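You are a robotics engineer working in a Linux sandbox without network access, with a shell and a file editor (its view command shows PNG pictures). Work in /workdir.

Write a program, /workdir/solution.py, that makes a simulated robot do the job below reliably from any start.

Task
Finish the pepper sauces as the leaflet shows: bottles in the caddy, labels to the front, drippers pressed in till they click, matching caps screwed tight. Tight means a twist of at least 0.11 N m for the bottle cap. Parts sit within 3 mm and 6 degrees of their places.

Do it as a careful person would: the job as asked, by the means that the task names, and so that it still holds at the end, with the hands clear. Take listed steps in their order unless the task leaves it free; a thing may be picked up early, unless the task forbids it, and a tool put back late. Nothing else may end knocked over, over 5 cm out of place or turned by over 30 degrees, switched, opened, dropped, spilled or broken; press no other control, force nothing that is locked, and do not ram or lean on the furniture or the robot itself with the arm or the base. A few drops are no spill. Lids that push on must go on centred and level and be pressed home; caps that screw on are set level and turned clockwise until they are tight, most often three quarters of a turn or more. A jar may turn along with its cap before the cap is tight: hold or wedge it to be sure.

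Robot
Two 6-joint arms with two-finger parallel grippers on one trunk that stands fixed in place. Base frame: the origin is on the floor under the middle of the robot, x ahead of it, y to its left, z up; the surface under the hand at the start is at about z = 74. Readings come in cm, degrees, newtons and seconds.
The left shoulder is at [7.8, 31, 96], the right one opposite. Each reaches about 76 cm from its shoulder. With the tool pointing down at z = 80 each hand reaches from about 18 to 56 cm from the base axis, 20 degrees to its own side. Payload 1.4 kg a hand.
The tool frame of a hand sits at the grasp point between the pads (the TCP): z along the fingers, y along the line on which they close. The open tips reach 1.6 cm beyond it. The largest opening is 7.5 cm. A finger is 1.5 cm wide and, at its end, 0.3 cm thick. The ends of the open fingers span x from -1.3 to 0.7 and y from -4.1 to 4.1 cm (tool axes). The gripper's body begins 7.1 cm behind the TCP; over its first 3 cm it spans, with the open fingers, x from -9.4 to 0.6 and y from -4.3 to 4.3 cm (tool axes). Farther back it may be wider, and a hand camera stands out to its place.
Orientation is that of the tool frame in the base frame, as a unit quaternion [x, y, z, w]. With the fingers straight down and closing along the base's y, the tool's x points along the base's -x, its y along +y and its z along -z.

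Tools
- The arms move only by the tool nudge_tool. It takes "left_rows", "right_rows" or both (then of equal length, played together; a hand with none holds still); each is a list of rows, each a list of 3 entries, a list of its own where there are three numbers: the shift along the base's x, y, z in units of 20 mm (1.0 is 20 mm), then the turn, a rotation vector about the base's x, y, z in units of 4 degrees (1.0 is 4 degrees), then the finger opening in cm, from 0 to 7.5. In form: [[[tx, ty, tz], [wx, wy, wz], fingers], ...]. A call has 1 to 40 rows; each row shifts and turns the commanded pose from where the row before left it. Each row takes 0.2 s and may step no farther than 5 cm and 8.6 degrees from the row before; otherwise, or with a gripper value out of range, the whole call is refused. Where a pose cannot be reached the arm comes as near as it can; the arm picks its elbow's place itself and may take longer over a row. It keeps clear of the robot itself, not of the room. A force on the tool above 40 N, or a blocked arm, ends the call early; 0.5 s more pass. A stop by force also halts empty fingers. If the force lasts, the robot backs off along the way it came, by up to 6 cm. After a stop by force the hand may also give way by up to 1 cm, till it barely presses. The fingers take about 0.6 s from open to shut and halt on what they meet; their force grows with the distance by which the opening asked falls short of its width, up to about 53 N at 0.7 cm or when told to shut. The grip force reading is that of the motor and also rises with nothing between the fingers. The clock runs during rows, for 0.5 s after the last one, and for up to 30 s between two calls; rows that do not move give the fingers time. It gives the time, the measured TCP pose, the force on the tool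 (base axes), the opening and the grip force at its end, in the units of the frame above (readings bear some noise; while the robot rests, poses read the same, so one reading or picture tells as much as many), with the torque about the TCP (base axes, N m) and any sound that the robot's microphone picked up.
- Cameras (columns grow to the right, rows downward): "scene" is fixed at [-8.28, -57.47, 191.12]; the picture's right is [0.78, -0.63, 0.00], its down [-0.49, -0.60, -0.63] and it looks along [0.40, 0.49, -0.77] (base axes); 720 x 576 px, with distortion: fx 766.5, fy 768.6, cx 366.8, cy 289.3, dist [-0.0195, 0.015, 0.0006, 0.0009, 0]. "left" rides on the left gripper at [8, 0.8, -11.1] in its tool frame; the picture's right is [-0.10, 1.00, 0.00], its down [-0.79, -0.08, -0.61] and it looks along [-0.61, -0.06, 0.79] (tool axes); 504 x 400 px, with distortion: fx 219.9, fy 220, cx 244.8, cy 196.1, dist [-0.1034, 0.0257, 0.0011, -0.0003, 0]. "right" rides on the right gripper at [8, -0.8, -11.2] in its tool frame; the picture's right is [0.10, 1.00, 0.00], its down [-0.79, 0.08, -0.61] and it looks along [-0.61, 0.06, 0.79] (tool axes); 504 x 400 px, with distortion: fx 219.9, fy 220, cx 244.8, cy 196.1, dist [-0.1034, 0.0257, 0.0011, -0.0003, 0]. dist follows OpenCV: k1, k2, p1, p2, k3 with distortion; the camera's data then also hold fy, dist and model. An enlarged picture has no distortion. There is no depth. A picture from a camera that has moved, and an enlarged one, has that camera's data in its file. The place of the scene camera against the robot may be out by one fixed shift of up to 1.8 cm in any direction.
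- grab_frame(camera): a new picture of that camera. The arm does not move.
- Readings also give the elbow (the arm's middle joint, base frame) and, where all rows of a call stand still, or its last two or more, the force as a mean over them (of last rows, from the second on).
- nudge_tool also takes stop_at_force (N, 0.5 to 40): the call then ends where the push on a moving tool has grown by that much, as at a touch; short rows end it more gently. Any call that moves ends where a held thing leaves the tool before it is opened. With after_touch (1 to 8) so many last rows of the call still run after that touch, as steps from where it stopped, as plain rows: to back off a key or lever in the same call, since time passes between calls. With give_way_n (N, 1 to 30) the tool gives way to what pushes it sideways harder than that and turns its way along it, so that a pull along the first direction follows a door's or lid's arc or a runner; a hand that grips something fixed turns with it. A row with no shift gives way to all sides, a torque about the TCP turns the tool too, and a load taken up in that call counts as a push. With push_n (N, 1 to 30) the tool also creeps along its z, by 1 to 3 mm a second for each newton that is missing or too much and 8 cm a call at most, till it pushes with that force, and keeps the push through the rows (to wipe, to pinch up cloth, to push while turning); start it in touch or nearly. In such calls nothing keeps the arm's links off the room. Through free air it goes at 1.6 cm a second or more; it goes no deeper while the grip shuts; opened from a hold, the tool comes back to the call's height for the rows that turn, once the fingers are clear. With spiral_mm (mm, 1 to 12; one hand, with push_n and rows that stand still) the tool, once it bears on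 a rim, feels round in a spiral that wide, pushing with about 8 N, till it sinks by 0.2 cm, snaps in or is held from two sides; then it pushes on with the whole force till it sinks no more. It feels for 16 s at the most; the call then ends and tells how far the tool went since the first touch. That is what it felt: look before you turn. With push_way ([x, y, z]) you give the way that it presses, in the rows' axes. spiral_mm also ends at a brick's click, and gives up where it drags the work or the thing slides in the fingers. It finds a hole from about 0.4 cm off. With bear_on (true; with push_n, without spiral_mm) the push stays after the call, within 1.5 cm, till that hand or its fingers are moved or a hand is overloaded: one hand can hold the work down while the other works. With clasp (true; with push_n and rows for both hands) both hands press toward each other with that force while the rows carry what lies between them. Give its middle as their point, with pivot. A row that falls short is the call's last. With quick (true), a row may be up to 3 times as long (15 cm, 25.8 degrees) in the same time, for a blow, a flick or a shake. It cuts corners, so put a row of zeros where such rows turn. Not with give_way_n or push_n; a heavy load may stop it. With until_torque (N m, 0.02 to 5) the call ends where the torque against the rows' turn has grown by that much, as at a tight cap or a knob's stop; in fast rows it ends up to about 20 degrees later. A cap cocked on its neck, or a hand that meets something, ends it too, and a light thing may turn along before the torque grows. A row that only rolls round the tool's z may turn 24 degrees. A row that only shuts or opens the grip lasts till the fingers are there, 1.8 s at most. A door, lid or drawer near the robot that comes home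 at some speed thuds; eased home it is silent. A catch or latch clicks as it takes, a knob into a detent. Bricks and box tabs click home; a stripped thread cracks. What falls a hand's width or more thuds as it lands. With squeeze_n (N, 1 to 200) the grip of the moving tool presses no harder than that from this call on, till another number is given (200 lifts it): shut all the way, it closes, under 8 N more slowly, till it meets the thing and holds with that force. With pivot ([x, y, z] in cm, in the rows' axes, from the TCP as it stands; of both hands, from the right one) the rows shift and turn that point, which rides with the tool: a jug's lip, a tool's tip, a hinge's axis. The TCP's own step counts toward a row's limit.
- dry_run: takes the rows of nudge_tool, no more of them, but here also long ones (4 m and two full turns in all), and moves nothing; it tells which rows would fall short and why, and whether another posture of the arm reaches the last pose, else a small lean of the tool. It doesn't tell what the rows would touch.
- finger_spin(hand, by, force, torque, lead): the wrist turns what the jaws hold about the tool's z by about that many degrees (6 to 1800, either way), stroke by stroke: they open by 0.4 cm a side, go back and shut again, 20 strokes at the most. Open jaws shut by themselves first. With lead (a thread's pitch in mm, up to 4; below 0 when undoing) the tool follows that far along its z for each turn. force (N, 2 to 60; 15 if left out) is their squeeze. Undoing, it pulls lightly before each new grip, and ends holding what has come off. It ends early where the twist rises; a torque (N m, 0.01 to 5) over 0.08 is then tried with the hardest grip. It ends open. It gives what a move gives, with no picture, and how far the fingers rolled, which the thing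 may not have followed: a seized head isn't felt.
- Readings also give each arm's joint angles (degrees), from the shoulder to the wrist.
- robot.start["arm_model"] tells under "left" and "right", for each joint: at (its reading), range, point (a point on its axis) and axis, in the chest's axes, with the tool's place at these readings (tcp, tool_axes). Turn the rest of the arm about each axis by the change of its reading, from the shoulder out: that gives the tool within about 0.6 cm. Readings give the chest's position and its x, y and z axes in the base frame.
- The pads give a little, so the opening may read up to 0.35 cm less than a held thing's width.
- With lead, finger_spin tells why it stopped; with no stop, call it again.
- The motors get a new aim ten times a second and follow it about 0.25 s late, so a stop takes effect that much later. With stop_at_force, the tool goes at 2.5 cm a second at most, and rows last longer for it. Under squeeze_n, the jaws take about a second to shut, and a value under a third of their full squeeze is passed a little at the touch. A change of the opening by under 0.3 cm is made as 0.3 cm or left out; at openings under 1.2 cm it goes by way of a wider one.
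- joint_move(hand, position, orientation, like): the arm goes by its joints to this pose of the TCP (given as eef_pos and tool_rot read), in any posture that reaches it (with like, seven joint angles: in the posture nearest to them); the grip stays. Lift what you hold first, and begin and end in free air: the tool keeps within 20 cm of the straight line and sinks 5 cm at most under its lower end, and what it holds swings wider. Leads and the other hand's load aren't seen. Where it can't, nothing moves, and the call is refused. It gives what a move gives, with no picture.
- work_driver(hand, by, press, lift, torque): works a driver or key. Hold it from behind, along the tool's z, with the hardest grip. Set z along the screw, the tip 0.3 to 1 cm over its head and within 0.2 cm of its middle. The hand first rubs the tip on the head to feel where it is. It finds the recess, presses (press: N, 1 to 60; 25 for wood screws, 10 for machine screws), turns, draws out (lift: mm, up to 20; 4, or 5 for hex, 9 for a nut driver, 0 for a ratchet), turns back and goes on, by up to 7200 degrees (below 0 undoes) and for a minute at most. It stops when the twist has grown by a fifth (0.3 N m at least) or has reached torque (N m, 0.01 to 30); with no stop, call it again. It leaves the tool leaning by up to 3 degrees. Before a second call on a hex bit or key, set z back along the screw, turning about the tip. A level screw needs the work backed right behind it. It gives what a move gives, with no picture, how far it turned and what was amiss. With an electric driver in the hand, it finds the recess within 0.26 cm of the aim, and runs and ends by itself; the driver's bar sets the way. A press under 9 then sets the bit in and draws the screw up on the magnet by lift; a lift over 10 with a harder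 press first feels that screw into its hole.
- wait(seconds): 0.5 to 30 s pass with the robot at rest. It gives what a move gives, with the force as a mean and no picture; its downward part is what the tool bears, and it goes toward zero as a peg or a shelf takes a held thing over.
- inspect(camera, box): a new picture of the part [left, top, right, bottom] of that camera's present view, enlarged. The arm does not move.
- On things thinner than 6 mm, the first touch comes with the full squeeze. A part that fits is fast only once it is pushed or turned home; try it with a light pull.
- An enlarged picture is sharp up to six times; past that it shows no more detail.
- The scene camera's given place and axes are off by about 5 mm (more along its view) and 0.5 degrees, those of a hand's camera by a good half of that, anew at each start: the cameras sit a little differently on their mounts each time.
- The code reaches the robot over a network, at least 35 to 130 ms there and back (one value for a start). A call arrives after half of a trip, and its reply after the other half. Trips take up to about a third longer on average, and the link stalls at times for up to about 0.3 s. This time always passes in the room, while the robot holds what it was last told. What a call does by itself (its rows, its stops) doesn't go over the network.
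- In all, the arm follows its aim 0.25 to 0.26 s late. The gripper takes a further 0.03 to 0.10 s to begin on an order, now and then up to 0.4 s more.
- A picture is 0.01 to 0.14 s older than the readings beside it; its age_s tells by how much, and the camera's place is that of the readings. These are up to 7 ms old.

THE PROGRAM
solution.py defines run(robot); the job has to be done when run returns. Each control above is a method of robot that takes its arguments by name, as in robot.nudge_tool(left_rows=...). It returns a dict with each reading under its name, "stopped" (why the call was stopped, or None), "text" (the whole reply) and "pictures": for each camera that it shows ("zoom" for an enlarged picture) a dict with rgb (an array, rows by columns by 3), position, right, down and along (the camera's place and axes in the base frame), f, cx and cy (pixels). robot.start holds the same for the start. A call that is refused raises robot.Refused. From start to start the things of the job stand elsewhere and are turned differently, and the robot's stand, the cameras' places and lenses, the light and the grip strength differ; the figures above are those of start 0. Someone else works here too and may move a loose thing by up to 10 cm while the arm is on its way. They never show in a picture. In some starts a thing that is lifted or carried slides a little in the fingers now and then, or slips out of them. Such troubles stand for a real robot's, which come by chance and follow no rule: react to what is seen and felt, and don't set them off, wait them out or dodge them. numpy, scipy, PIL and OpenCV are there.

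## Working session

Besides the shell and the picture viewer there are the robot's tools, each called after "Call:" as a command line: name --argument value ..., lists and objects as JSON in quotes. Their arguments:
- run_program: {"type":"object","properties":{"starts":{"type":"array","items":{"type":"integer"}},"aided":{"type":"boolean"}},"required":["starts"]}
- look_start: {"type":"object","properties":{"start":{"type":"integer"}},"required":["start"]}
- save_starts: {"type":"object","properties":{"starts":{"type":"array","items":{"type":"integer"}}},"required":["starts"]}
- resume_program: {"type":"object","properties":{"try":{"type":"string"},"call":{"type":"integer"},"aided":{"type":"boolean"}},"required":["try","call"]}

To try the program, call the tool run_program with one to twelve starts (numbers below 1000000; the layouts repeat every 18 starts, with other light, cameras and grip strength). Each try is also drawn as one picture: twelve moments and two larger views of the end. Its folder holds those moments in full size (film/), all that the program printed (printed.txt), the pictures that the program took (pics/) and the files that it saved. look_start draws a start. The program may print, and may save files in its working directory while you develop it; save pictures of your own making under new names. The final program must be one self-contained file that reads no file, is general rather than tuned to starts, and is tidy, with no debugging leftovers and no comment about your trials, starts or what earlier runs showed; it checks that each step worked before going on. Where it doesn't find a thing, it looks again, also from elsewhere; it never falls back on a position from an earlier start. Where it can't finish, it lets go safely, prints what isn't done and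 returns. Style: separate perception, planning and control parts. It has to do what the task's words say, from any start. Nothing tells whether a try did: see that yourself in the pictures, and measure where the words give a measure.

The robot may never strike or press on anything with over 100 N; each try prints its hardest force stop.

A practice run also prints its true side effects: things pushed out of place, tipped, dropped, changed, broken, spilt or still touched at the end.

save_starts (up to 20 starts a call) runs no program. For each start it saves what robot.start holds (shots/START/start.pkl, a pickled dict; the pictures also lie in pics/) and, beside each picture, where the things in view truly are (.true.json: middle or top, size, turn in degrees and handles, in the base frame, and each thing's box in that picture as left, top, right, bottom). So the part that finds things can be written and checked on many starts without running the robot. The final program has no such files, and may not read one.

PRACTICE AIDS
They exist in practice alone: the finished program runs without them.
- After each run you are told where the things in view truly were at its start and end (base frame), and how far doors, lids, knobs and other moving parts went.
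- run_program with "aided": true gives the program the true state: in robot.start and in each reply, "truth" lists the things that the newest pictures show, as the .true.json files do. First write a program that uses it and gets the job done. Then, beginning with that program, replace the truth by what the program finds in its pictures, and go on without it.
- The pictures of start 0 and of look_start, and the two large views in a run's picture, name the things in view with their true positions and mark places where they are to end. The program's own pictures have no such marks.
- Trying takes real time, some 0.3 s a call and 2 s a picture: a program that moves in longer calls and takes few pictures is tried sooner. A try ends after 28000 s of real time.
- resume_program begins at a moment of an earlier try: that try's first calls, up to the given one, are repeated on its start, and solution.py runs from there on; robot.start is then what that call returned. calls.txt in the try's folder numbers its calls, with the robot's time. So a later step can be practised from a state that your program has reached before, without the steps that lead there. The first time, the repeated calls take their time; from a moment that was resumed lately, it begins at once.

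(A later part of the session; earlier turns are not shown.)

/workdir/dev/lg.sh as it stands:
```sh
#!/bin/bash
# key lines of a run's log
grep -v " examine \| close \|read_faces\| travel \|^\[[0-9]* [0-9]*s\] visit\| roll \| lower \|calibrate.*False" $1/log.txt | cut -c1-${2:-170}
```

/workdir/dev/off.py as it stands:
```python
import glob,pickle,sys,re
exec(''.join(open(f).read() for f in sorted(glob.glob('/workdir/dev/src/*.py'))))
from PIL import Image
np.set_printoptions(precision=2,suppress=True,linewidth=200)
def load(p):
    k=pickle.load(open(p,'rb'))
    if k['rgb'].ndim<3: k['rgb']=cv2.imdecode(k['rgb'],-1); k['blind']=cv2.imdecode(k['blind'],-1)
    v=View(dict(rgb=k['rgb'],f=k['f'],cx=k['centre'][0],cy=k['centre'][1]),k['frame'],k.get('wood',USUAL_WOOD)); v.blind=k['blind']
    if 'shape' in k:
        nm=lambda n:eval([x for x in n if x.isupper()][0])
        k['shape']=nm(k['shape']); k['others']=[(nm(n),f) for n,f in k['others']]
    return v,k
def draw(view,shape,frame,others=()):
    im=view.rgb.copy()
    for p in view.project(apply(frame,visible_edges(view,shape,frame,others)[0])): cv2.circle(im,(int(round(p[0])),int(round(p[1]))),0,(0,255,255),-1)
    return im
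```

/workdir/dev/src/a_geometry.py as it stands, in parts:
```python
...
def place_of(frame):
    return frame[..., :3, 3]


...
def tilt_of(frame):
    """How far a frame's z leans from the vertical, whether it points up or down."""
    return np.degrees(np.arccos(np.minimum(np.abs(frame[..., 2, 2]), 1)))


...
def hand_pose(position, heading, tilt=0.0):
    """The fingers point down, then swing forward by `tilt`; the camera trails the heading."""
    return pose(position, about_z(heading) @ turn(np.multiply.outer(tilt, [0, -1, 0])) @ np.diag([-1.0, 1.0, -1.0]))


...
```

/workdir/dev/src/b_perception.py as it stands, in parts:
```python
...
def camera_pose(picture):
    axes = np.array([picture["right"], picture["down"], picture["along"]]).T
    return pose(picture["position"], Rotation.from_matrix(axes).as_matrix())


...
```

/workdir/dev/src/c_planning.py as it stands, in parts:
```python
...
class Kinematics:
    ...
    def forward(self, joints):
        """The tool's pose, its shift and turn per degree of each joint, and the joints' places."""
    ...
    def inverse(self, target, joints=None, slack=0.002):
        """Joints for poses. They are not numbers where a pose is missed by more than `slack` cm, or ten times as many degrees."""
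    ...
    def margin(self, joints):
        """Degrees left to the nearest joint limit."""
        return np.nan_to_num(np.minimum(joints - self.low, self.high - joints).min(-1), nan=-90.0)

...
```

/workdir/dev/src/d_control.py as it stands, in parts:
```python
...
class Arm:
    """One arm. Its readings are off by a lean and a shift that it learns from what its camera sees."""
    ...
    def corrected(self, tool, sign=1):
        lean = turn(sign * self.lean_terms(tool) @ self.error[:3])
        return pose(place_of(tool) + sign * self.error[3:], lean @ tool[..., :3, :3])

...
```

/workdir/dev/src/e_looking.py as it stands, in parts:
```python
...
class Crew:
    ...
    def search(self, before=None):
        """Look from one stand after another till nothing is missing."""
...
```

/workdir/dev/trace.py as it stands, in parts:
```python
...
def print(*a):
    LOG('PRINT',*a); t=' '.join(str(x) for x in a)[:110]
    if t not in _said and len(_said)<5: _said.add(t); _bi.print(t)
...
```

Call:
resume_program --try "037_start141" --call 246 --aided true

```text
start 141: the program ran to its end; ended at 482 s after 30 calls; force stops 0; side effects: none; picture: runs/039_start141/film.png
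truly, at the start (base frame, cm): sauce caddy middle [36.1, 10.9, 76.0], turned -23.0 degrees; pepper sauce bottle middle [34.1, 26.6, 79.9], turned -77.0 degrees; pepper sauce bottle middle [39.3, 50.8, 79.9], turned -65.0 degrees; pepper sauce bottle middle [40.6, 39.2, 79.9], turned -122.0 degrees; dripper middle [32.3, -5.4, 76.0], turned -110.0 degrees; bottle cap middle [38.8, -21.7, 75.7], turned -96.0 degrees; dripper middle [30.6, -10.1, 76.0], turned -110.0 degrees; bottle cap middle [39.5, -5.8, 75.7], turned -93.0 degrees; dripper middle [28.9, -14.8, 76.0], turned -110.0 degrees; bottle cap middle [42.3, -12.5, 75.7], turned -126.0 degrees; dripper rest middle [30.6, -10.1, 74.8], turned -110.0 degrees; measuring cup middle [25.0, -46.0, 93.6], turned -90.0 degrees; leaflet middle [62.2, 42.0, 87.3], turned -89.0 degrees; leaflet middle [66.6, -7.0, 87.3], turned 90.0 degrees
truly, at the end (base frame, cm): sauce caddy middle [35.5, 10.2, 76.0], turned -24.0 degrees; pepper sauce bottle middle [28.7, 13.3, 80.9], turned -24.0 degrees; pepper sauce bottle middle [35.5, 10.2, 80.9], turned -24.0 degrees; pepper sauce bottle middle [42.3, 7.1, 80.9], turned -25.0 degrees; dripper middle [32.4, -5.0, 76.0], turned -112.0 degrees; bottle cap middle [38.8, -21.7, 75.7], turned -96.0 degrees; dripper middle [30.5, -9.7, 76.0], turned -112.0 degrees; bottle cap middle [39.5, -5.8, 75.7], turned -93.0 degrees; dripper middle [28.7, 13.3, 87.3], turned 3.0 degrees; bottle cap middle [42.3, -12.5, 75.7], turned -126.0 degrees; measuring cup middle [25.0, -46.0, 93.6], turned -90.0 degrees; rice jar middle [36.5, -48.0, 99.2], turned -80.0 degrees; lid middle [36.5, -48.0, 107.7], turned -80.0 degrees; dripper rest middle [30.5, -9.7, 74.8], turned -112.0 degrees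; rice cooker heat dial middle [47.3, -55.0, 96.2], turned to 210.0 degrees (shut 210.0, open 0.0); rice cooker middle [60.3, -55.0, 100.5], turned -90.0 degrees
truly, parts that move: rice cooker heat dial turns from 210 (shut) to 0 (open) degrees: 210 at the start, 210 to 210 on the way, 210 at the end
start F [-1.3 -0.2  0.2] p [0. 0. 0.] w 1.84 False
pressed F [-0.7  0.4 26.6] p [ 0.08 -0.11 -0.29] w 1.84 False
relaxed F [0.  0.4 3.3] p [ 0.06 -0.11 -0.06] w 1.84 False
open F [-0.9  0.4 -0.2] p [ 0.08 -0.09 -0.06] w 2.72 False
up F [ 1.9 -0.5 -0.4] p [ 0.14 -0.13  0.23] w 2.72 False
regrip F [ 0.1 -0.1 -1.5] p [ 0.16 -0.12  0.23] w 1.84 False
pressed F [-0.3  0.2 21.9] p [ 0.13 -0.14 -0.26] w 1.84 True
```

```bash
cd /workdir; n=$(grep -m1 "stopped in row" runs/037_start135/log.txt | tr -d '[' | cut -d' ' -f1); grep RECOVER runs/037_start135/log.txt | cut -c1-330;  awk -F'[][ ]' -v n=$n '$2>=n-30 && $2<=n+25' runs/037_start135/log.txt | grep -v read_faces | cut -c1-185 | head -45
```

```text
[165 403] RECOVER the right arm was stopped: stopped in row 7 (right hand): the force on the tool passed its limit at 40 N (the readings are from after the stop); the commanded pose is now the measured one ['attempt:2157', 'set_bottle:2038', 'fetch:1902', 'pick:1843', 'line:1512', 'run:1500', 'follow:1494', 'send:1478']
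[136 333]   v53 close green bottle held True sh 0.86 n 168 moved [ 0.01 -0.   -0.01] turn [-0.   0.  -0.2] tilt 0.2 local [ 1.71 -0.04  6.52]
[137 338]   v54 examine l caddy r0.6 sc 0.97 sh 0.88 n 532 at [45.61 -7.61 73.95] moved [-0.01  0.06 -0.08] yaw 123.7 tilt 0.0 err [ 0.8  0.9  1.2  0.1  0.1 -0.1]
[137 338]     HOVER green bottle h0.60 True calls 8 at entry [-0.01 -0.07] z 0.87 tilt 0.2
[141 346]     SINK green bottle want 1.97 got 2.19 calls 4 F [-3.6  3.3 -2.5]
[143 348]   v55 close green bottle held True sh 0.92 n 155 moved [-0.08 -0.07 -0.02] turn [-0.5  0.5 -0.3] tilt 2.6 local [ 1.81 -0.05  6.52]
[144 351]   v56 examine l caddy r0.6 sc 0.97 sh 0.89 n 408 at [45.6  -7.66 74.02] moved [-0.02 -0.03  0.04] yaw 123.7 tilt 0.2 err [ 0.8  0.9  1.2  0.1  0.1 -0.1]
[144 351]     ENTERED green bottle True [-0.14  0.06  1.73] tilt 2.6
[147 360]     grip (5.4,) -> 5.38 at [41.6 -1.3 81.8] h34 t15
[149 367]   v57 examine l caddy r0.6 sc 0.97 sh 0.86 n 645 at [45.6  -7.77 74.1 ] moved [ 0.01 -0.13  0.09] yaw 123.5 tilt 0.7 err [ 0.8  1.   1.2  0.1  0.1 -0.1]
[149 367] check_seated green bottle left
[150 369]   v58 close green bottle  True sh 0.88 n 180 moved [-0.06  0.09 -0.21] turn [-0.3  0.4 -0.8] tilt 0.5 local [ 7.61 -0.    0.79]
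[150 369] set_bottle yellow
[150 369] read_front yellow bottle
[150 369]     grasp 4.1 right [52.4 13.3 80.7] h29 t35
[150 369] pick right yellow bottle 
[151 373]     travel l [ 27.  30. 102.] h0 t6 miss [-0.11  0.05 -0.96]
[152 377]     travel r [47.8 10.8 88.1] h29 t35 miss [-0.09 -0.18 -0.64]
[153 378]   v59 examine r yellow bottle r3.0 sc 0.97 sh 0.92 n 165 at [51.41 15.18 74.61] moved [-0.95  1.89  0.72] yaw 28.1 tilt 0.4 err [-2.3  4.5 -3.8  0.2 -0.5 -0.4]
[155 382]   v60 examine r yellow bottle r0.6 sc 0.91 sh 0.86 n 203 at [51.47 15.15 74.43] moved [-0.01  0.13  0.05] yaw 27.5 tilt 0.8 err [-2.2  4.7 -4.2  0.3 -0.6 -0.7]
[162 393]   v61 examine r yellow bottle r0.6 sc 0.87 sh 0.83 n 180 at [52.09 15.14 74.46] moved [0.53 0.01 0.23] yaw 24.6 tilt 1.6 err [-2.3  4.6 -4.2  0.3 -0.7 -0.9]
[163 398]     settle missed [ 1.4   1.77  3.09  3.02 -2.66  0.55]
[164 400]     grip (0, 30) -> 4.20 at [50.6 13.5 77.9] h24 t31
[165 403]     reply stopped in row 7 (right hand): the force on the tool passed its limit  [] force [-0.1 -0.9 -0.1] width 4.2
[165 403] PRINT Starting over: the right arm was stopped: stopped in row 7 (right hand): the force on the tool passed its limit at 40 N (the readings are from after the stop); the comma
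[165 403] RECOVER the right arm was stopped: stopped in row 7 (right hand): the force on the tool passed its limit at 40 N (the readings are from after the stop); the commanded pose is 
[168 409]     reply stopped in row 10 (right hand): the force on the tool passed its limit [] force [-2.7 -1.5  1.5] width 4.2
[168 409] set_bottle yellow
[168 410] put_down right caddy 
[168 423]     stopover L0 [ 32.76 -15.04  74.  ] 60 short 0
[169 440]     travel r [ 32.5 -17.3  80.2] h59 t31 miss [ 0.39  0.14 -0.5 ]
[170 446]   v62 close yellow bottle held True sh 0.71 n 36 moved [ 0.94 -0.16  0.55] turn [ 8.  -5.  -0.1] tilt 9.7 local [-0.47  0.19  3.9 ]
[173 456]     reply stopped in row 7 (right hand): the force on the tool changed by as muc [] force [-0.9 -0.7  2.8] width 4.17
[176 461]     grip (6.6,) -> 6.58 at [ 32.  -16.6  78.1] h59 t22
[177 463] read_front yellow bottle
[177 463]     grasp 0.2 right [ 32.8 -15.1  81.3] h-30 t7
[177 463] pick right yellow bottle 
[178 468]     travel r [ 31.9 -14.5  90.2] h-30 t7 miss [0.04 0.08 0.36]
[179 469]   v63 examine r yellow bottle r3.0 sc 0.96 sh 0.91 n 172 at [ 33.35 -15.3   72.75] moved [ 0.52 -0.22 -1.72] yaw 72.7 tilt 0.2 err [-2.4  4.3 -4.1  0.2 -0.7 -1.1]
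[182 474]   v64 examine r yellow bottle r0.6 sc 1.00 sh 0.88 n 255 at [ 33.19 -15.22  73.19] moved [-0.07  0.09  0.14] yaw 74.1 tilt 0.4 err [-2.5  4.4 -3.9  0.1 -0.6 -0.8]
[186 481]   v65 examine r yellow bottle r0.6 sc 1.00 sh 0.83 n 232 at [ 33.18 -15.19  73.59] moved [-0.02 -0.01  0.01] yaw 74.2 tilt 0.1 err [-2.4  4.3 -4.1  0.1 -0.7 -0.4]
[189 486]     grip (0, 30) -> 3.98 at [ 33.3 -15.2  80.5] h-17 t7
```

```bash
cd /workdir; grep RECOVER runs/037_start138/log.txt | cut -c1-330; n=$(grep -m1 "stopped in row 30" runs/037_start138/log.txt | tr -d '[' | cut -d' ' -f1);  awk -F'[][ ]' -v n=$n '$2>=n-4 && $2<=n+40' runs/037_start138/log.txt | grep -v read_faces | cut -c1-185 | head -50
```

```text
[176 508] RECOVER the left arm was stopped: stopped in row 30 (left hand): the arm was blocked; the commanded pose is now the measured one ['attempt:2157', 'set_bottle:2039', 'insert:2008', '_hover:2286', 'hover:1991', 'reach:1563', 'settle:1555', 'trim:1542', 'jog:1531', 'send:1478']
[440 1893] RECOVER the yellow bottle sticks in its pocket ['attempt:2157', 'set_bottle:2042']
[621 2422] RECOVER the yellow cap has been moved ['attempt:2157', 'set_cap:2070', 'fetch:1902', 'pick:1840', 'approach:1823', 'look:1749']
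[172 476]   v67 close yellow bottle held True sh 0.93 n 172 moved [-0.16  0.46 -0.13] turn [3.2 1.1 0.4] tilt 2.8 local [ 1.85 -0.05  6.39]
[173 478]   v68 examine l caddy r0.6 sc 0.98 sh 0.94 n 289 at [42.57 -6.57 74.44] moved [0.24 0.12 0.17] yaw 107.1 tilt 0.8 err [-1.5  0.6  3.   0.6  0.6  0.2]
[173 478]     HOVER yellow bottle h1.60 False calls 10 at entry [-0.37 -0.13] z 1.45 tilt 3.1
[176 508]     reply stopped in row 30 (left hand): the arm was blocked; the commanded pose [] force [ 0.3 -0.8 -1.6] width 3.98
[176 508] PRINT Starting over: the left arm was stopped: stopped in row 30 (left hand): the arm was blocked; the commanded pose is now the measured one
[176 508] RECOVER the left arm was stopped: stopped in row 30 (left hand): the arm was blocked; the commanded pose is now the measured one ['attempt:2157', 'set_bottle:2039', 'insert:20
[179 515] set_bottle yellow
[179 515] insert left caddy  
[180 517]     travel l [42.6 -6.6 87.2] h-73 t15 miss [-0.32  0.47 -2.57]
[181 520]   v69 examine l caddy r3.0 sc 0.99 sh 0.87 n 250 at [42.35 -6.53 74.04] moved [-0.16 -0.   -0.21] yaw 107.3 tilt 0.6 err [-1.4  0.9  2.9  0.6  0.5 -0. ]
[182 524]     settle missed [-0.1   0.26 -3.13 -0.51  0.49 -0.66]
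[183 525]   v70 close yellow bottle held True sh 0.94 n 171 moved [-0.02  0.   -0.03] turn [ 0.3  0.2 -0. ] tilt 0.8 local [ 1.87 -0.07  6.41]
[184 527]   v71 examine l caddy r0.6 sc 0.99 sh 0.90 n 261 at [42.26 -6.57 74.  ] moved [-0.13 -0.09 -0.03] yaw 107.3 tilt 0.4 err [-1.2  1.   2.9  0.6  0.5 -0. ]
[184 527]     HOVER yellow bottle h1.60 False calls 3 at entry [-0.5  -0.23] z 4.73 tilt 1.0
[185 530]     settle missed [-0.13  0.34 -3.03 -1.44  0.01 -0.4 ]
[186 531]   v72 close yellow bottle held True sh 0.93 n 164 moved [0.01 0.   0.01] turn [-0.1 -0.1  0.2] tilt 1.3 local [ 1.86 -0.06  6.4 ]
[187 532]   v73 examine l caddy r0.6 sc 0.99 sh 0.91 n 258 at [42.34 -6.47 74.02] moved [0.06 0.06 0.02] yaw 107.3 tilt 0.1 err [-1.1  1.   2.9  0.6  0.5 -0. ]
[187 532]     HOVER yellow bottle h1.00 False calls 3 at entry [-0.36 -0.42] z 4.01 tilt 1.4
[213 650]     settle missed [ 0.74 -0.69  0.5  -5.58 -2.88  1.25]
[214 658]   v74 close yellow bottle held True sh 0.81 n 144 moved [ 0.03 -0.04  0.04] turn [-0.5 -0.2  0.6] tilt 5.7 local [ 1.81 -0.04  6.37]
[215 661]   v75 examine l caddy r0.6 sc 0.98 sh 0.92 n 283 at [42.39 -6.47 74.1 ] moved [ 0.06 -0.    0.08] yaw 107.1 tilt 0.1 err [-1.1  1.1  2.9  0.6  0.5 -0.1]
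[215 661]     HOVER yellow bottle h0.60 False calls 28 at entry [-0.71 -0.49] z 0.06 tilt 5.8
```

```bash
cd /workdir; cat > dev/elb.py <<'E'
exec(open('/workdir/dev/off.py').read())
class R: start=pickle.load(open('/workdir/shots/0/start.pkl','rb'))
A={s[0]:Arm(R,s) for s in('left','right')}
print(A['l'].kinematics.low,A['l'].kinematics.high)
rows=[]
for f in sorted(sum([glob.glob(g+'/log.txt') for g in sys.argv[1:]],[])):
    err={'l':np.zeros(6),'r':np.zeros(6)}; side='l'; what=''; hov=0; miss=0
    for l in open(f):
        m=re.search(r'examine (\w) .* err \[(.*?)\]',l)
        if m: side=m[1]; err[side]=np.array(m[2].split(),float)
        m=re.search(r'\] (pick|insert|put_down|tighten|slide) (.*)',l)
        if m: what=m[1]+' '+m[2].strip(); c0=int(l[1:].split()[0]); miss=0
        if 'settle missed' in l: miss+=1
        m=re.search(r'grip .* at \[(.*?)\] h(\S+) t(\S+)',l)
        if m and what:
            a=A[side]; a.error=err[side]; p=np.array(m[1].split(),float)
            if what.startswith('insert left caddy') or what.startswith('insert right caddy'): p[2]+=3.6
            q=a.kinematics.inverse(a.corrected(hand_pose(p,float(m[2]),float(m[3])),-1),slack=1)
            rows.append((q[2],f[5:17],what,int(l[1:].split()[0])-c0,miss,a.kinematics.margin(q))); what=''
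rows=[r for r in rows if np.isfinite(r[0])]; rows.sort()
for r in rows[:32]: print('%.0f'%r[0],*r[1:5],'%.0f'%r[5])
for lo,hi in((0,25),(25,30),(30,35),(35,45),(45,60),(60,180)):
    s=[r for r in rows if lo<=r[0]<hi]
    print(lo,hi,len(s),{k:(round(np.mean([r[3] for r in s if r[2].startswith(k)] or [0])),len([r for r in s if r[2].startswith(k)])) for k in('pick','insert')})
E
python3 dev/elb.py 'runs/037*' 'runs/033*'
```

```text
[-148.  -88.   12.  -88.    2. -118.] [173. 118. 175.  88. 178. 118.]
27 033_start131 pick left dripper 29 2 15
33 037_start134 pick right red cap 22 1 21
34 033_start131 pick right red bottle 13 0 22
34 037_start135 pick right yellow bottle 14 1 22
36 033_start121 insert right green bottle 26 0 18
38 037_start140 insert right green bottle 49 1 21
38 033_start123 pick left red cap 11 0 26
39 033_start127 slide  11 0 27
39 037_start140 insert right yellow bottle 43 2 17
39 033_start128 insert right green bottle 24 0 22
40 033_start126 pick right red cap 13 1 28
40 037_start136 insert right green bottle 23 0 23
40 033_start126 insert left caddy 40 0 23
40 037_start136 insert right green bottle 75 3 22
42 033_start125 pick right red bottle 12 0 30
43 033_start128 pick left dripper 29 2 11
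43 037_start137 insert left caddy 27 0 25
43 037_start143 pick right red bottle 14 0 31
46 037_start139 slide  16 0 34
47 033_start131 insert left caddy 33 0 35
47 037_start137 pick right green cap 13 0 31
47 037_start133 pick left yellow bottle 14 1 30
47 033_start131 insert left green bottle 30 0 22
47 037_start133 slide  11 0 35
47 033_start131 insert right green bottle 19 0 17
47 033_start126 pick left green bottle 11 0 35
48 033_start126 insert right yellow bottle 19 0 15
48 033_start128 tighten red cap 47 2 12
49 037_start134 insert left caddy 44 1 29
49 037_start140 insert right green bottle 39 1 31
49 033_start126 pick right yellow cap 12 1 33
49 033_start128 insert right caddy 26 0 5
0 25 0 {'pick': (0, 0), 'insert': (0, 0)}
25 30 1 {'pick': (29, 1), 'insert': (0, 0)}
30 35 3 {'pick': (16, 3), 'insert': (0, 0)}
35 45 14 {'pick': (16, 5), 'insert': (38, 8)}
45 60 49 {'pick': (14, 16), 'insert': (28, 28)}
60 180 402 {'pick': (14, 169), 'insert': (25, 144)}
```

```bash
cd /workdir; cat > /tmp/t.py <<'E'
exec(open('/workdir/dev/off.py').read())
class R: start=pickle.load(open('/workdir/shots/0/start.pkl','rb'))
A={s[0]:Arm(R,s) for s in('left','right')}
for s,p,h,t,e in(('l',[42.6,-6.6,87.2],-73,15,[-1.5,.6,3,.6,.6,.2]),('l',[42.6,-6.6,86],-73,15,[-1.5,.6,3,.6,.6,.2]),('l',[42.6,-6.6,89.8],-73,15,[-1.5,.6,3,.6,.6,.2]),('r',[52,15.2,80.9],25,35,[-2.3,4.6,-4.2,.3,-.7,-.9]),('r',[50.6,13.5,77.9],24,31,[-2.3,4.6,-4.2,.3,-.7,-.9])):
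    a=A[s]; a.error=np.array(e); q=a.kinematics.inverse(a.corrected(hand_pose(np.array(p),h,t),-1),slack=1); J=a.kinematics.forward(q)[1]
    print(q.round(0),np.linalg.svd(np.diag([1,1,1,.1,.1,.1])@J)[1].round(3))
E
python3 /tmp/t.py; awk -F'[][ ]' '$2>=140 && $2<=173' runs/037_start138/log.txt | grep -v read_faces | cut -c1-175; dev/lg.sh runs/037_start138 150 | awk -F'[][ ]' '$2>=215 && $2<=480' | grep -v "settle" | head -30
```

```text
[ 46.  59.  40.  67.  85. -23.] [1.07 0.96 0.47 0.11 0.08 0.02]
[ 46.  59.  43.  64.  85. -23.] [1.08 0.96 0.47 0.11 0.08 0.02]
[ 46.  62.  30.  75.  85. -23.] [1.04 0.96 0.47 0.11 0.08 0.01]
[ 46.  82.  14.  46. 100.  23.] [1.37 1.17 0.33 0.11 0.08 0.  ]
[46. 74. 34. 38. 99. 24.] [1.36 1.14 0.36 0.11 0.08 0.01]
[141 385]     grip (5.4,) -> 5.40 at [40.6  0.6 81.7] h-73 t16
[143 391]   v59 examine l caddy r0.6 sc 0.98 sh 0.91 n 526 at [42.78 -6.3  74.05] moved [0.1  0.14 0.06] yaw 106.5 tilt 0.1 err [-1.1  0.9  3.9  0.7  0.5  0. ]
[143 391] check_seated green bottle left
[144 393]   v60 close green bottle  True sh 0.87 n 175 moved [-0.11  0.01 -0.02] turn [ 0.1  0.3 -0. ] tilt 0.3 local [7.54 0.1  0.98]
[144 393] set_bottle yellow
[144 393] read_front yellow bottle
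[144 393] visit yellow bottle  
[145 397]     travel l [ 27.  30. 102.] h0 t6 miss [-0.07  0.05 -0.59]
[146 401]     travel r [43.2  7.9 96.2] h110 t45 miss [-0.19 -0.03 -0.17]
[147 402]   v61 examine r yellow bottle r3.0 sc 0.99 sh 0.87 n 142 at [49.57 24.4  74.1 ] moved [-0.73  1.05  0.07] yaw 62.9 tilt 1.3 err [-1.1  1.8 -0.5  0.8  0.2  0.1]
[147 403]     grasp 4.0 left [49.8 24.5 81. ] h63 t15
[147 403] pick left yellow bottle 
[148 407]     travel r [ 27. -30. 102.] h0 t6 miss [-0.   -0.19 -0.1 ]
[149 410]     travel l [48.8 22.4 89.7] h63 t15 miss [-0.09  0.14 -0.16]
[150 411]   v62 examine l yellow bottle r3.0 sc 0.98 sh 0.90 n 174 at [50.51 24.21 73.55] moved [ 0.7  -0.3  -0.63] yaw 60.3 tilt 1.6 err [-1.1  0.9  3.8  0.7  0.5  0. ]
[152 416]   v63 examine l yellow bottle r0.6 sc 1.00 sh 0.86 n 228 at [50.58 24.25 73.74] moved [0.04 0.18 0.08] yaw 59.4 tilt 1.1 err [-1.3  0.7  3.3  0.5  0.5  0.1]
[155 421]   v64 examine l yellow bottle r0.6 sc 1.00 sh 0.86 n 227 at [50.57 24.13 73.85] moved [-0.03  0.02 -0.01] yaw 60.8 tilt 0.9 err [-1.6  0.6  3.3  0.5  0.5  0.2]
[158 426]     grip (0, 30) -> 3.98 at [50.8 24.1 80.6] h61 t15
[160 432]   v65 close yellow bottle held True sh 0.85 n 146 moved [0.44 0.29 0.2 ] turn [ 3.  -1.9 -0.5] tilt 3.3 local [ 1.34 -0.05  6.37]
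[160 433] insert left caddy  
[162 450]     travel l [42.8 -6.3 86.8] h-73 t12 miss [ 0.27 -0.21 -1.06]
[163 454]   v66 examine l caddy r3.0 sc 0.98 sh 0.95 n 261 at [42.27 -6.83 74.42] moved [-0.49 -0.5   0.39] yaw 106.6 tilt 1.0 err [-1.8  0.4  3.2  0.5  0.5  0.3]
[172 476]   v67 close yellow bottle held True sh 0.93 n 172 moved [-0.16  0.46 -0.13] turn [3.2 1.1 0.4] tilt 2.8 local [ 1.85 -0.05  6.39]
[173 478]   v68 examine l caddy r0.6 sc 0.98 sh 0.94 n 289 at [42.57 -6.57 74.44] moved [0.24 0.12 0.17] yaw 107.1 tilt 0.8 err [-1.5  0.6  3.   0.6  0.6  0.2]
[173 478]     HOVER yellow bottle h1.60 False calls 10 at entry [-0.37 -0.13] z 1.45 tilt 3.1
[215 661]     HOVER yellow bottle h0.60 False calls 28 at entry [-0.71 -0.49] z 0.06 tilt 5.8
[240 783]     HOVER yellow bottle h0.60 False calls 25 at entry [-0.38 -0.37] z 0.90 tilt 4.8
[264 920]     HOVER yellow bottle h0.60 False calls 24 at entry [-0.12 -0.69] z 1.09 tilt 3.6
[270 936]     SINK yellow bottle want 2.19 got 1.30 calls 6 F [-0.3 -0.3  7.9]
[273 942]     ENTERED yellow bottle False [-0.59 -0.11  3.04] tilt 4.3
[297 1103]     HOVER yellow bottle h0.60 False calls 23 at entry [-0.18 -0.57] z 1.42 tilt 2.7
[320 1249]     HOVER yellow bottle h0.60 False calls 23 at entry [-0.31 -0.43] z 1.78 tilt 2.8
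[344 1378]     HOVER yellow bottle h0.60 False calls 24 at entry [-0.79 -0.18] z 0.66 tilt 5.0
[352 1399]     SINK yellow bottle want 1.76 got 1.14 calls 8 F [-0.6  0.1  6.6]
[355 1409]     ENTERED yellow bottle False [-0.26  0.31  2.8 ] tilt 4.9
[379 1574]     HOVER yellow bottle h0.60 False calls 23 at entry [-0.46 -0.07] z 0.34 tilt 5.1
[403 1712]     HOVER yellow bottle h0.60 False calls 24 at entry [-0.31 -0.04] z 1.22 tilt 4.2
[430 1866]     HOVER yellow bottle h0.60 False calls 27 at entry [-0.32 -0.44] z 0.63 tilt 4.5
[436 1883]     SINK yellow bottle want 1.73 got 2.07 calls 6 F [ 2.4 -3.6 -0.2]
[439 1889]     ENTERED yellow bottle True [-0.08  0.07  1.76] tilt 4.8
[440 1893] PRINT Starting over: the yellow bottle sticks in its pocket
[440 1893] RECOVER the yellow bottle sticks in its pocket ['attempt:2157', 'set_bottle:2042']
[446 1916] set_bottle yellow
[446 1916] insert left caddy  
[451 1934]     HOVER yellow bottle h1.60 False calls 3 at entry [ 0.57 -0.02] z 1.15 tilt 6.4
[458 1952]     HOVER yellow bottle h1.00 False calls 7 at entry [0.02 0.13] z 1.18 tilt 0.1
[470 1978]     HOVER yellow bottle h0.60 True calls 12 at entry [-0.06  0.  ] z 0.48 tilt 0.4
[475 1992]     SINK yellow bottle want 1.58 got 1.59 calls 5 F [-0.5  0.  -0.6]
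[478 1997]     ENTERED yellow bottle True [-0.01  0.06  1.72] tilt 0.6
```

```bash
cd /workdir; ls runs/037_start138/pics | sed -n '130,150p' | tr '\n' ' '; cat > /tmp/t.py <<'E'
exec(open('/workdir/dev/off.py').read())
import json
class R: start=pickle.load(open('/workdir/shots/12/start.pkl','rb'))
a=Arm(R,'left'); a.kinematics.low[2]=0.5
F=sorted(glob.glob('/workdir/runs/037_start138/pics/*.json'))
for f in F:
    n=int(re.search(r'(\d+)_',f.split('/')[-1])[1]); d=json.load(open(f))
    if 'position' in d and 'true' not in f and int(sys.argv[1])<=n<=int(sys.argv[2]):
        T=camera_pose(d)@inv(a.given_mount); print(f[-16:],place_of(T).round(1),'t%.1f'%tilt_of(T),a.kinematics.inverse(T,slack=1).round(0))
E
python3 /tmp/t.py 60 82
```

```text
1072_zoom.png 1075_zoom.json 1075_zoom.png 1088_zoom.json 1088_zoom.png 1090_zoom.json 1090_zoom.png 1108_zoom.json 1108_zoom.png 1124_zoom.json 1124_zoom.png 1144_zoom.json 1144_zoom.png 1164_zoom.json 1164_zoom.png 116_zoom.json 116_zoom.png 117_zoom.json 117_zoom.png 1181_zoom.json 1181_zoom.png cs/061_zoom.json [43.4 -7.4 82.3] t20.0 [45. 56. 57. 48. 97. 27.]
cs/065_zoom.json [44.1 -7.8 80. ] t19.8 [45. 60. 54. 47. 97. 26.]
cs/075_zoom.json [ 39.3 -10.5  85.3] t21.6 [ 53.  62.  38.  73. 111.  77.]
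cs/078_zoom.json [32.3  5.3 94.6] t16.7 [nan nan nan nan nan nan]
cs/080_zoom.json [30.4  9.6 89.4] t16.1 [ 41.  11. 111.  57. 106.  91.]
```

```bash
cd /workdir; sed -i 's/^F=sorted(glob.glob(\(.*\)))$/F=sorted(glob.glob(\1),key=lambda f:int(f.split("\/")[-1].split("_")[0]))/' /tmp/t.py; python3 /tmp/t.py 185 330
```

```text
cs/186_zoom.json [49.9 23.2 81.8] t16.2 [  9.  42.  83.  48. 105.  71.]
cs/192_zoom.json [49.8 23.5 81.1] t16.3 [  9.  44.  81.  50. 106.  72.]
cs/195_zoom.json [42.2 -6.7 87.6] t11.2 [ 46.  72.  14.  84.  85. -24.]
cs/205_zoom.json [42.5 -7.6 86.4] t12.2 [ 46.  73.  14.  81.  86. -21.]
cs/206_zoom.json [42.5 -7.6 86.4] t12.2 [ 46.  73.  14.  81.  86. -21.]
cs/216_zoom.json [42.5 -7.7 89.8] t15.6 [ 46.  66.  22.  78.  85. -22.]
cs/218_zoom.json [42.4 -7.8 89.5] t15.3 [ 46.  66.  22.  78.  85. -22.]
cs/219_zoom.json [42.4 -7.8 89.5] t15.3 [ 46.  66.  22.  78.  85. -22.]
cs/221_zoom.json [42.2 -7.9 88.8] t14.7 [ 47.  67.  22.  78.  85. -22.]
cs/222_zoom.json [42.2 -7.9 88.8] t14.7 [ 47.  67.  22.  78.  85. -22.]
cs/253_zoom.json [41.7 -7.2 84.8] t9.5 [ 47.  75.  15.  82.  86. -24.]
cs/254_zoom.json [41.7 -7.2 84.8] t9.6 [ 47.  74.  15.  82.  86. -24.]
cs/282_zoom.json [41.8 -7.6 85.7] t10.8 [ 47.  70.  22.  77.  87. -24.]
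cs/283_zoom.json [41.8 -7.6 85.7] t10.8 [ 47.  70.  22.  77.  87. -24.]
cs/309_zoom.json [41.8 -7.7 85.8] t11.7 [ 47.  69.  23.  77.  85. -24.]
cs/310_zoom.json [41.8 -7.7 85.8] t11.7 [ 47.  69.  23.  77.  85. -24.]
cs/318_zoom.json [41.5 -7.7 84.7] t10.5 [ 47.  72.  21.  78.  85. -24.]
cs/319_zoom.json [41.5 -7.7 84.7] t10.5 [ 47.  71.  21.  78.  85. -24.]
```

```bash
cd /workdir; ls shots | tr '\n' ' '; python3 - <<'E'
import pickle,numpy as np,glob
for n in (0,1,12,18,19):
    try: s=pickle.load(open('/workdir/shots/%d/start.pkl'%n,'rb')); print(n,s['arm_model']['left']['point'][0],s['chest position'],s['left_elbow'])
    except Exception as e: print(e)
E
sed -i "s/^    err={'l'/    R.start=pickle.load(open('\/workdir\/shots\/%d\/start.pkl'%(int(f.split('start')[1].split('\/')[0])%18),'rb')); A={s[0]:Arm(R,s) for s in('left','right')}\n    err={'l'/; s/((0,25),(25,30)/((0,20),(20,25),(25,30)/" dev/elb.py; python3 dev/elb.py 'runs/037*' 'runs/033*'
```

```text
0 1 10 11 12 13 14 15 16 17 2 3 4 5 6 7 8 9 0 [6.0, 30.0, -4.09] [0.01, 0.01, 96.0] [10.4, 32.39, 122.21]
1 [6.0, 30.0, -4.09] [-0.0, -0.0, 96.02] [10.93, 31.8, 122.19]
12 [6.0, 30.0, -4.09] [0.0, -0.03, 96.01] [13.41, 22.51, 120.99]
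[Errno 2] No such file or directory: '/workdir/shots/18/start.pkl'
[Errno 2] No such file or directory: '/workdir/shots/19/start.pkl'
[-148.  -88.   12.  -88.    2. -118.] [173. 118. 175.  88. 178. 118.]
27 033_start131 pick left dripper 29 2 15
33 037_start134 pick right red cap 22 1 21
34 033_start131 pick right red bottle 13 0 22
34 037_start135 pick right yellow bottle 14 1 22
36 033_start121 insert right green bottle 26 0 18
38 037_start140 insert right green bottle 49 1 21
38 033_start123 pick left red cap 11 0 26
39 033_start127 slide  11 0 27
39 037_start140 insert right yellow bottle 43 2 17
39 033_start128 insert right green bottle 24 0 21
40 037_start136 insert right green bottle 23 0 23
40 033_start126 pick right red cap 13 1 28
40 037_start136 insert right green bottle 75 3 22
40 033_start126 insert left caddy 40 0 23
41 033_start125 pick right red bottle 12 0 29
43 033_start128 pick left dripper 29 2 11
43 037_start137 insert left caddy 27 0 25
43 037_start143 pick right red bottle 14 0 31
45 037_start139 slide  16 0 33
46 033_start131 insert left caddy 33 0 34
47 033_start131 insert left green bottle 30 0 22
47 037_start133 pick left yellow bottle 14 1 30
47 033_start131 insert right green bottle 19 0 16
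47 037_start137 pick right green cap 13 0 31
47 037_start133 slide  11 0 35
47 033_start126 pick left green bottle 11 0 35
48 033_start126 insert right yellow bottle 19 0 15
48 033_start128 tighten red cap 47 2 12
49 037_start134 insert left caddy 44 1 29
49 037_start140 insert right green bottle 39 1 31
49 033_start126 pick right yellow cap 12 1 33
49 033_start128 insert right caddy 26 0 5
0 20 0 {'pick': (0, 0), 'insert': (0, 0)}
20 25 0 {'pick': (0, 0), 'insert': (0, 0)}
25 30 1 {'pick': (29, 1), 'insert': (0, 0)}
30 35 3 {'pick': (16, 3), 'insert': (0, 0)}
35 45 14 {'pick': (16, 5), 'insert': (38, 8)}
45 60 50 {'pick': (14, 16), 'insert': (28, 28)}
60 180 401 {'pick': (14, 169), 'insert': (25, 144)}
```

```bash
cd /workdir/dev; ls; wc -l src/*.py; cat build.sh
```

```text
al.py
all.py
an10.py
an11.py
an12.py
an13.py
an14.py
an2.py
an3.py
an4.py
an5.py
an6.py
an7.py
an8.py
an9.py
build.sh
cad.pkl
cadt.py
cal.py
capon.py
col.py
d11.py
d114.py
dbg.py
dfit.py
dfit2.py
dr.py
dsel.pkl
dz.py
e1.py
e10.py
e11.py
e12.py
e13.py
e14.py
e15.py
e16.py
e17.py
e2.py
e3.py
e4.py
e5.py
e6.py
e7.py
e8.py
e9.py
ed.py
ed1.py
ed2.py
edge.pkl
elb.py
ent.py
exp_drop.py
exp_mount.py
exp_press.py
exp_push.py
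exp_regrip.py
exp_spiral.py
fing.py
fit0.py
g1.py
g2.py
geo.py
held.py
kin.py
lay.pkl
lay.py
lg.sh
lie.py
lie2.py
lie3.py
mini.py
mos.py
nfit.py
nsel.pkl
off.py
pl.sh
plan.py
plat.py
reach.py
rel.py
res.py
src
src_old1
src_old10
src_old2
src_old3
src_old4
src_old5
src_old6
src_old7
src_old8
src_old9
stats.py
t1.py
t_me.py
trace.py
wide.py
xlib.py
   320 src/a_geometry.py
   309 src/b_perception.py
   223 src/b_scene.py
   186 src/c_planning.py
   286 src/c_tasks.py
   302 src/d_control.py
   172 src/e_looking.py
   401 src/f_job.py
  2199 total
#!/bin/bash
cd /workdir/dev
if [ "$1" = final ]; then cat src/*.py > ../solution.py; else cat src/*.py trace.py "$@" > ../solution.py; fi
python3 -m py_compile ../solution.py && wc -l ../solution.py
```

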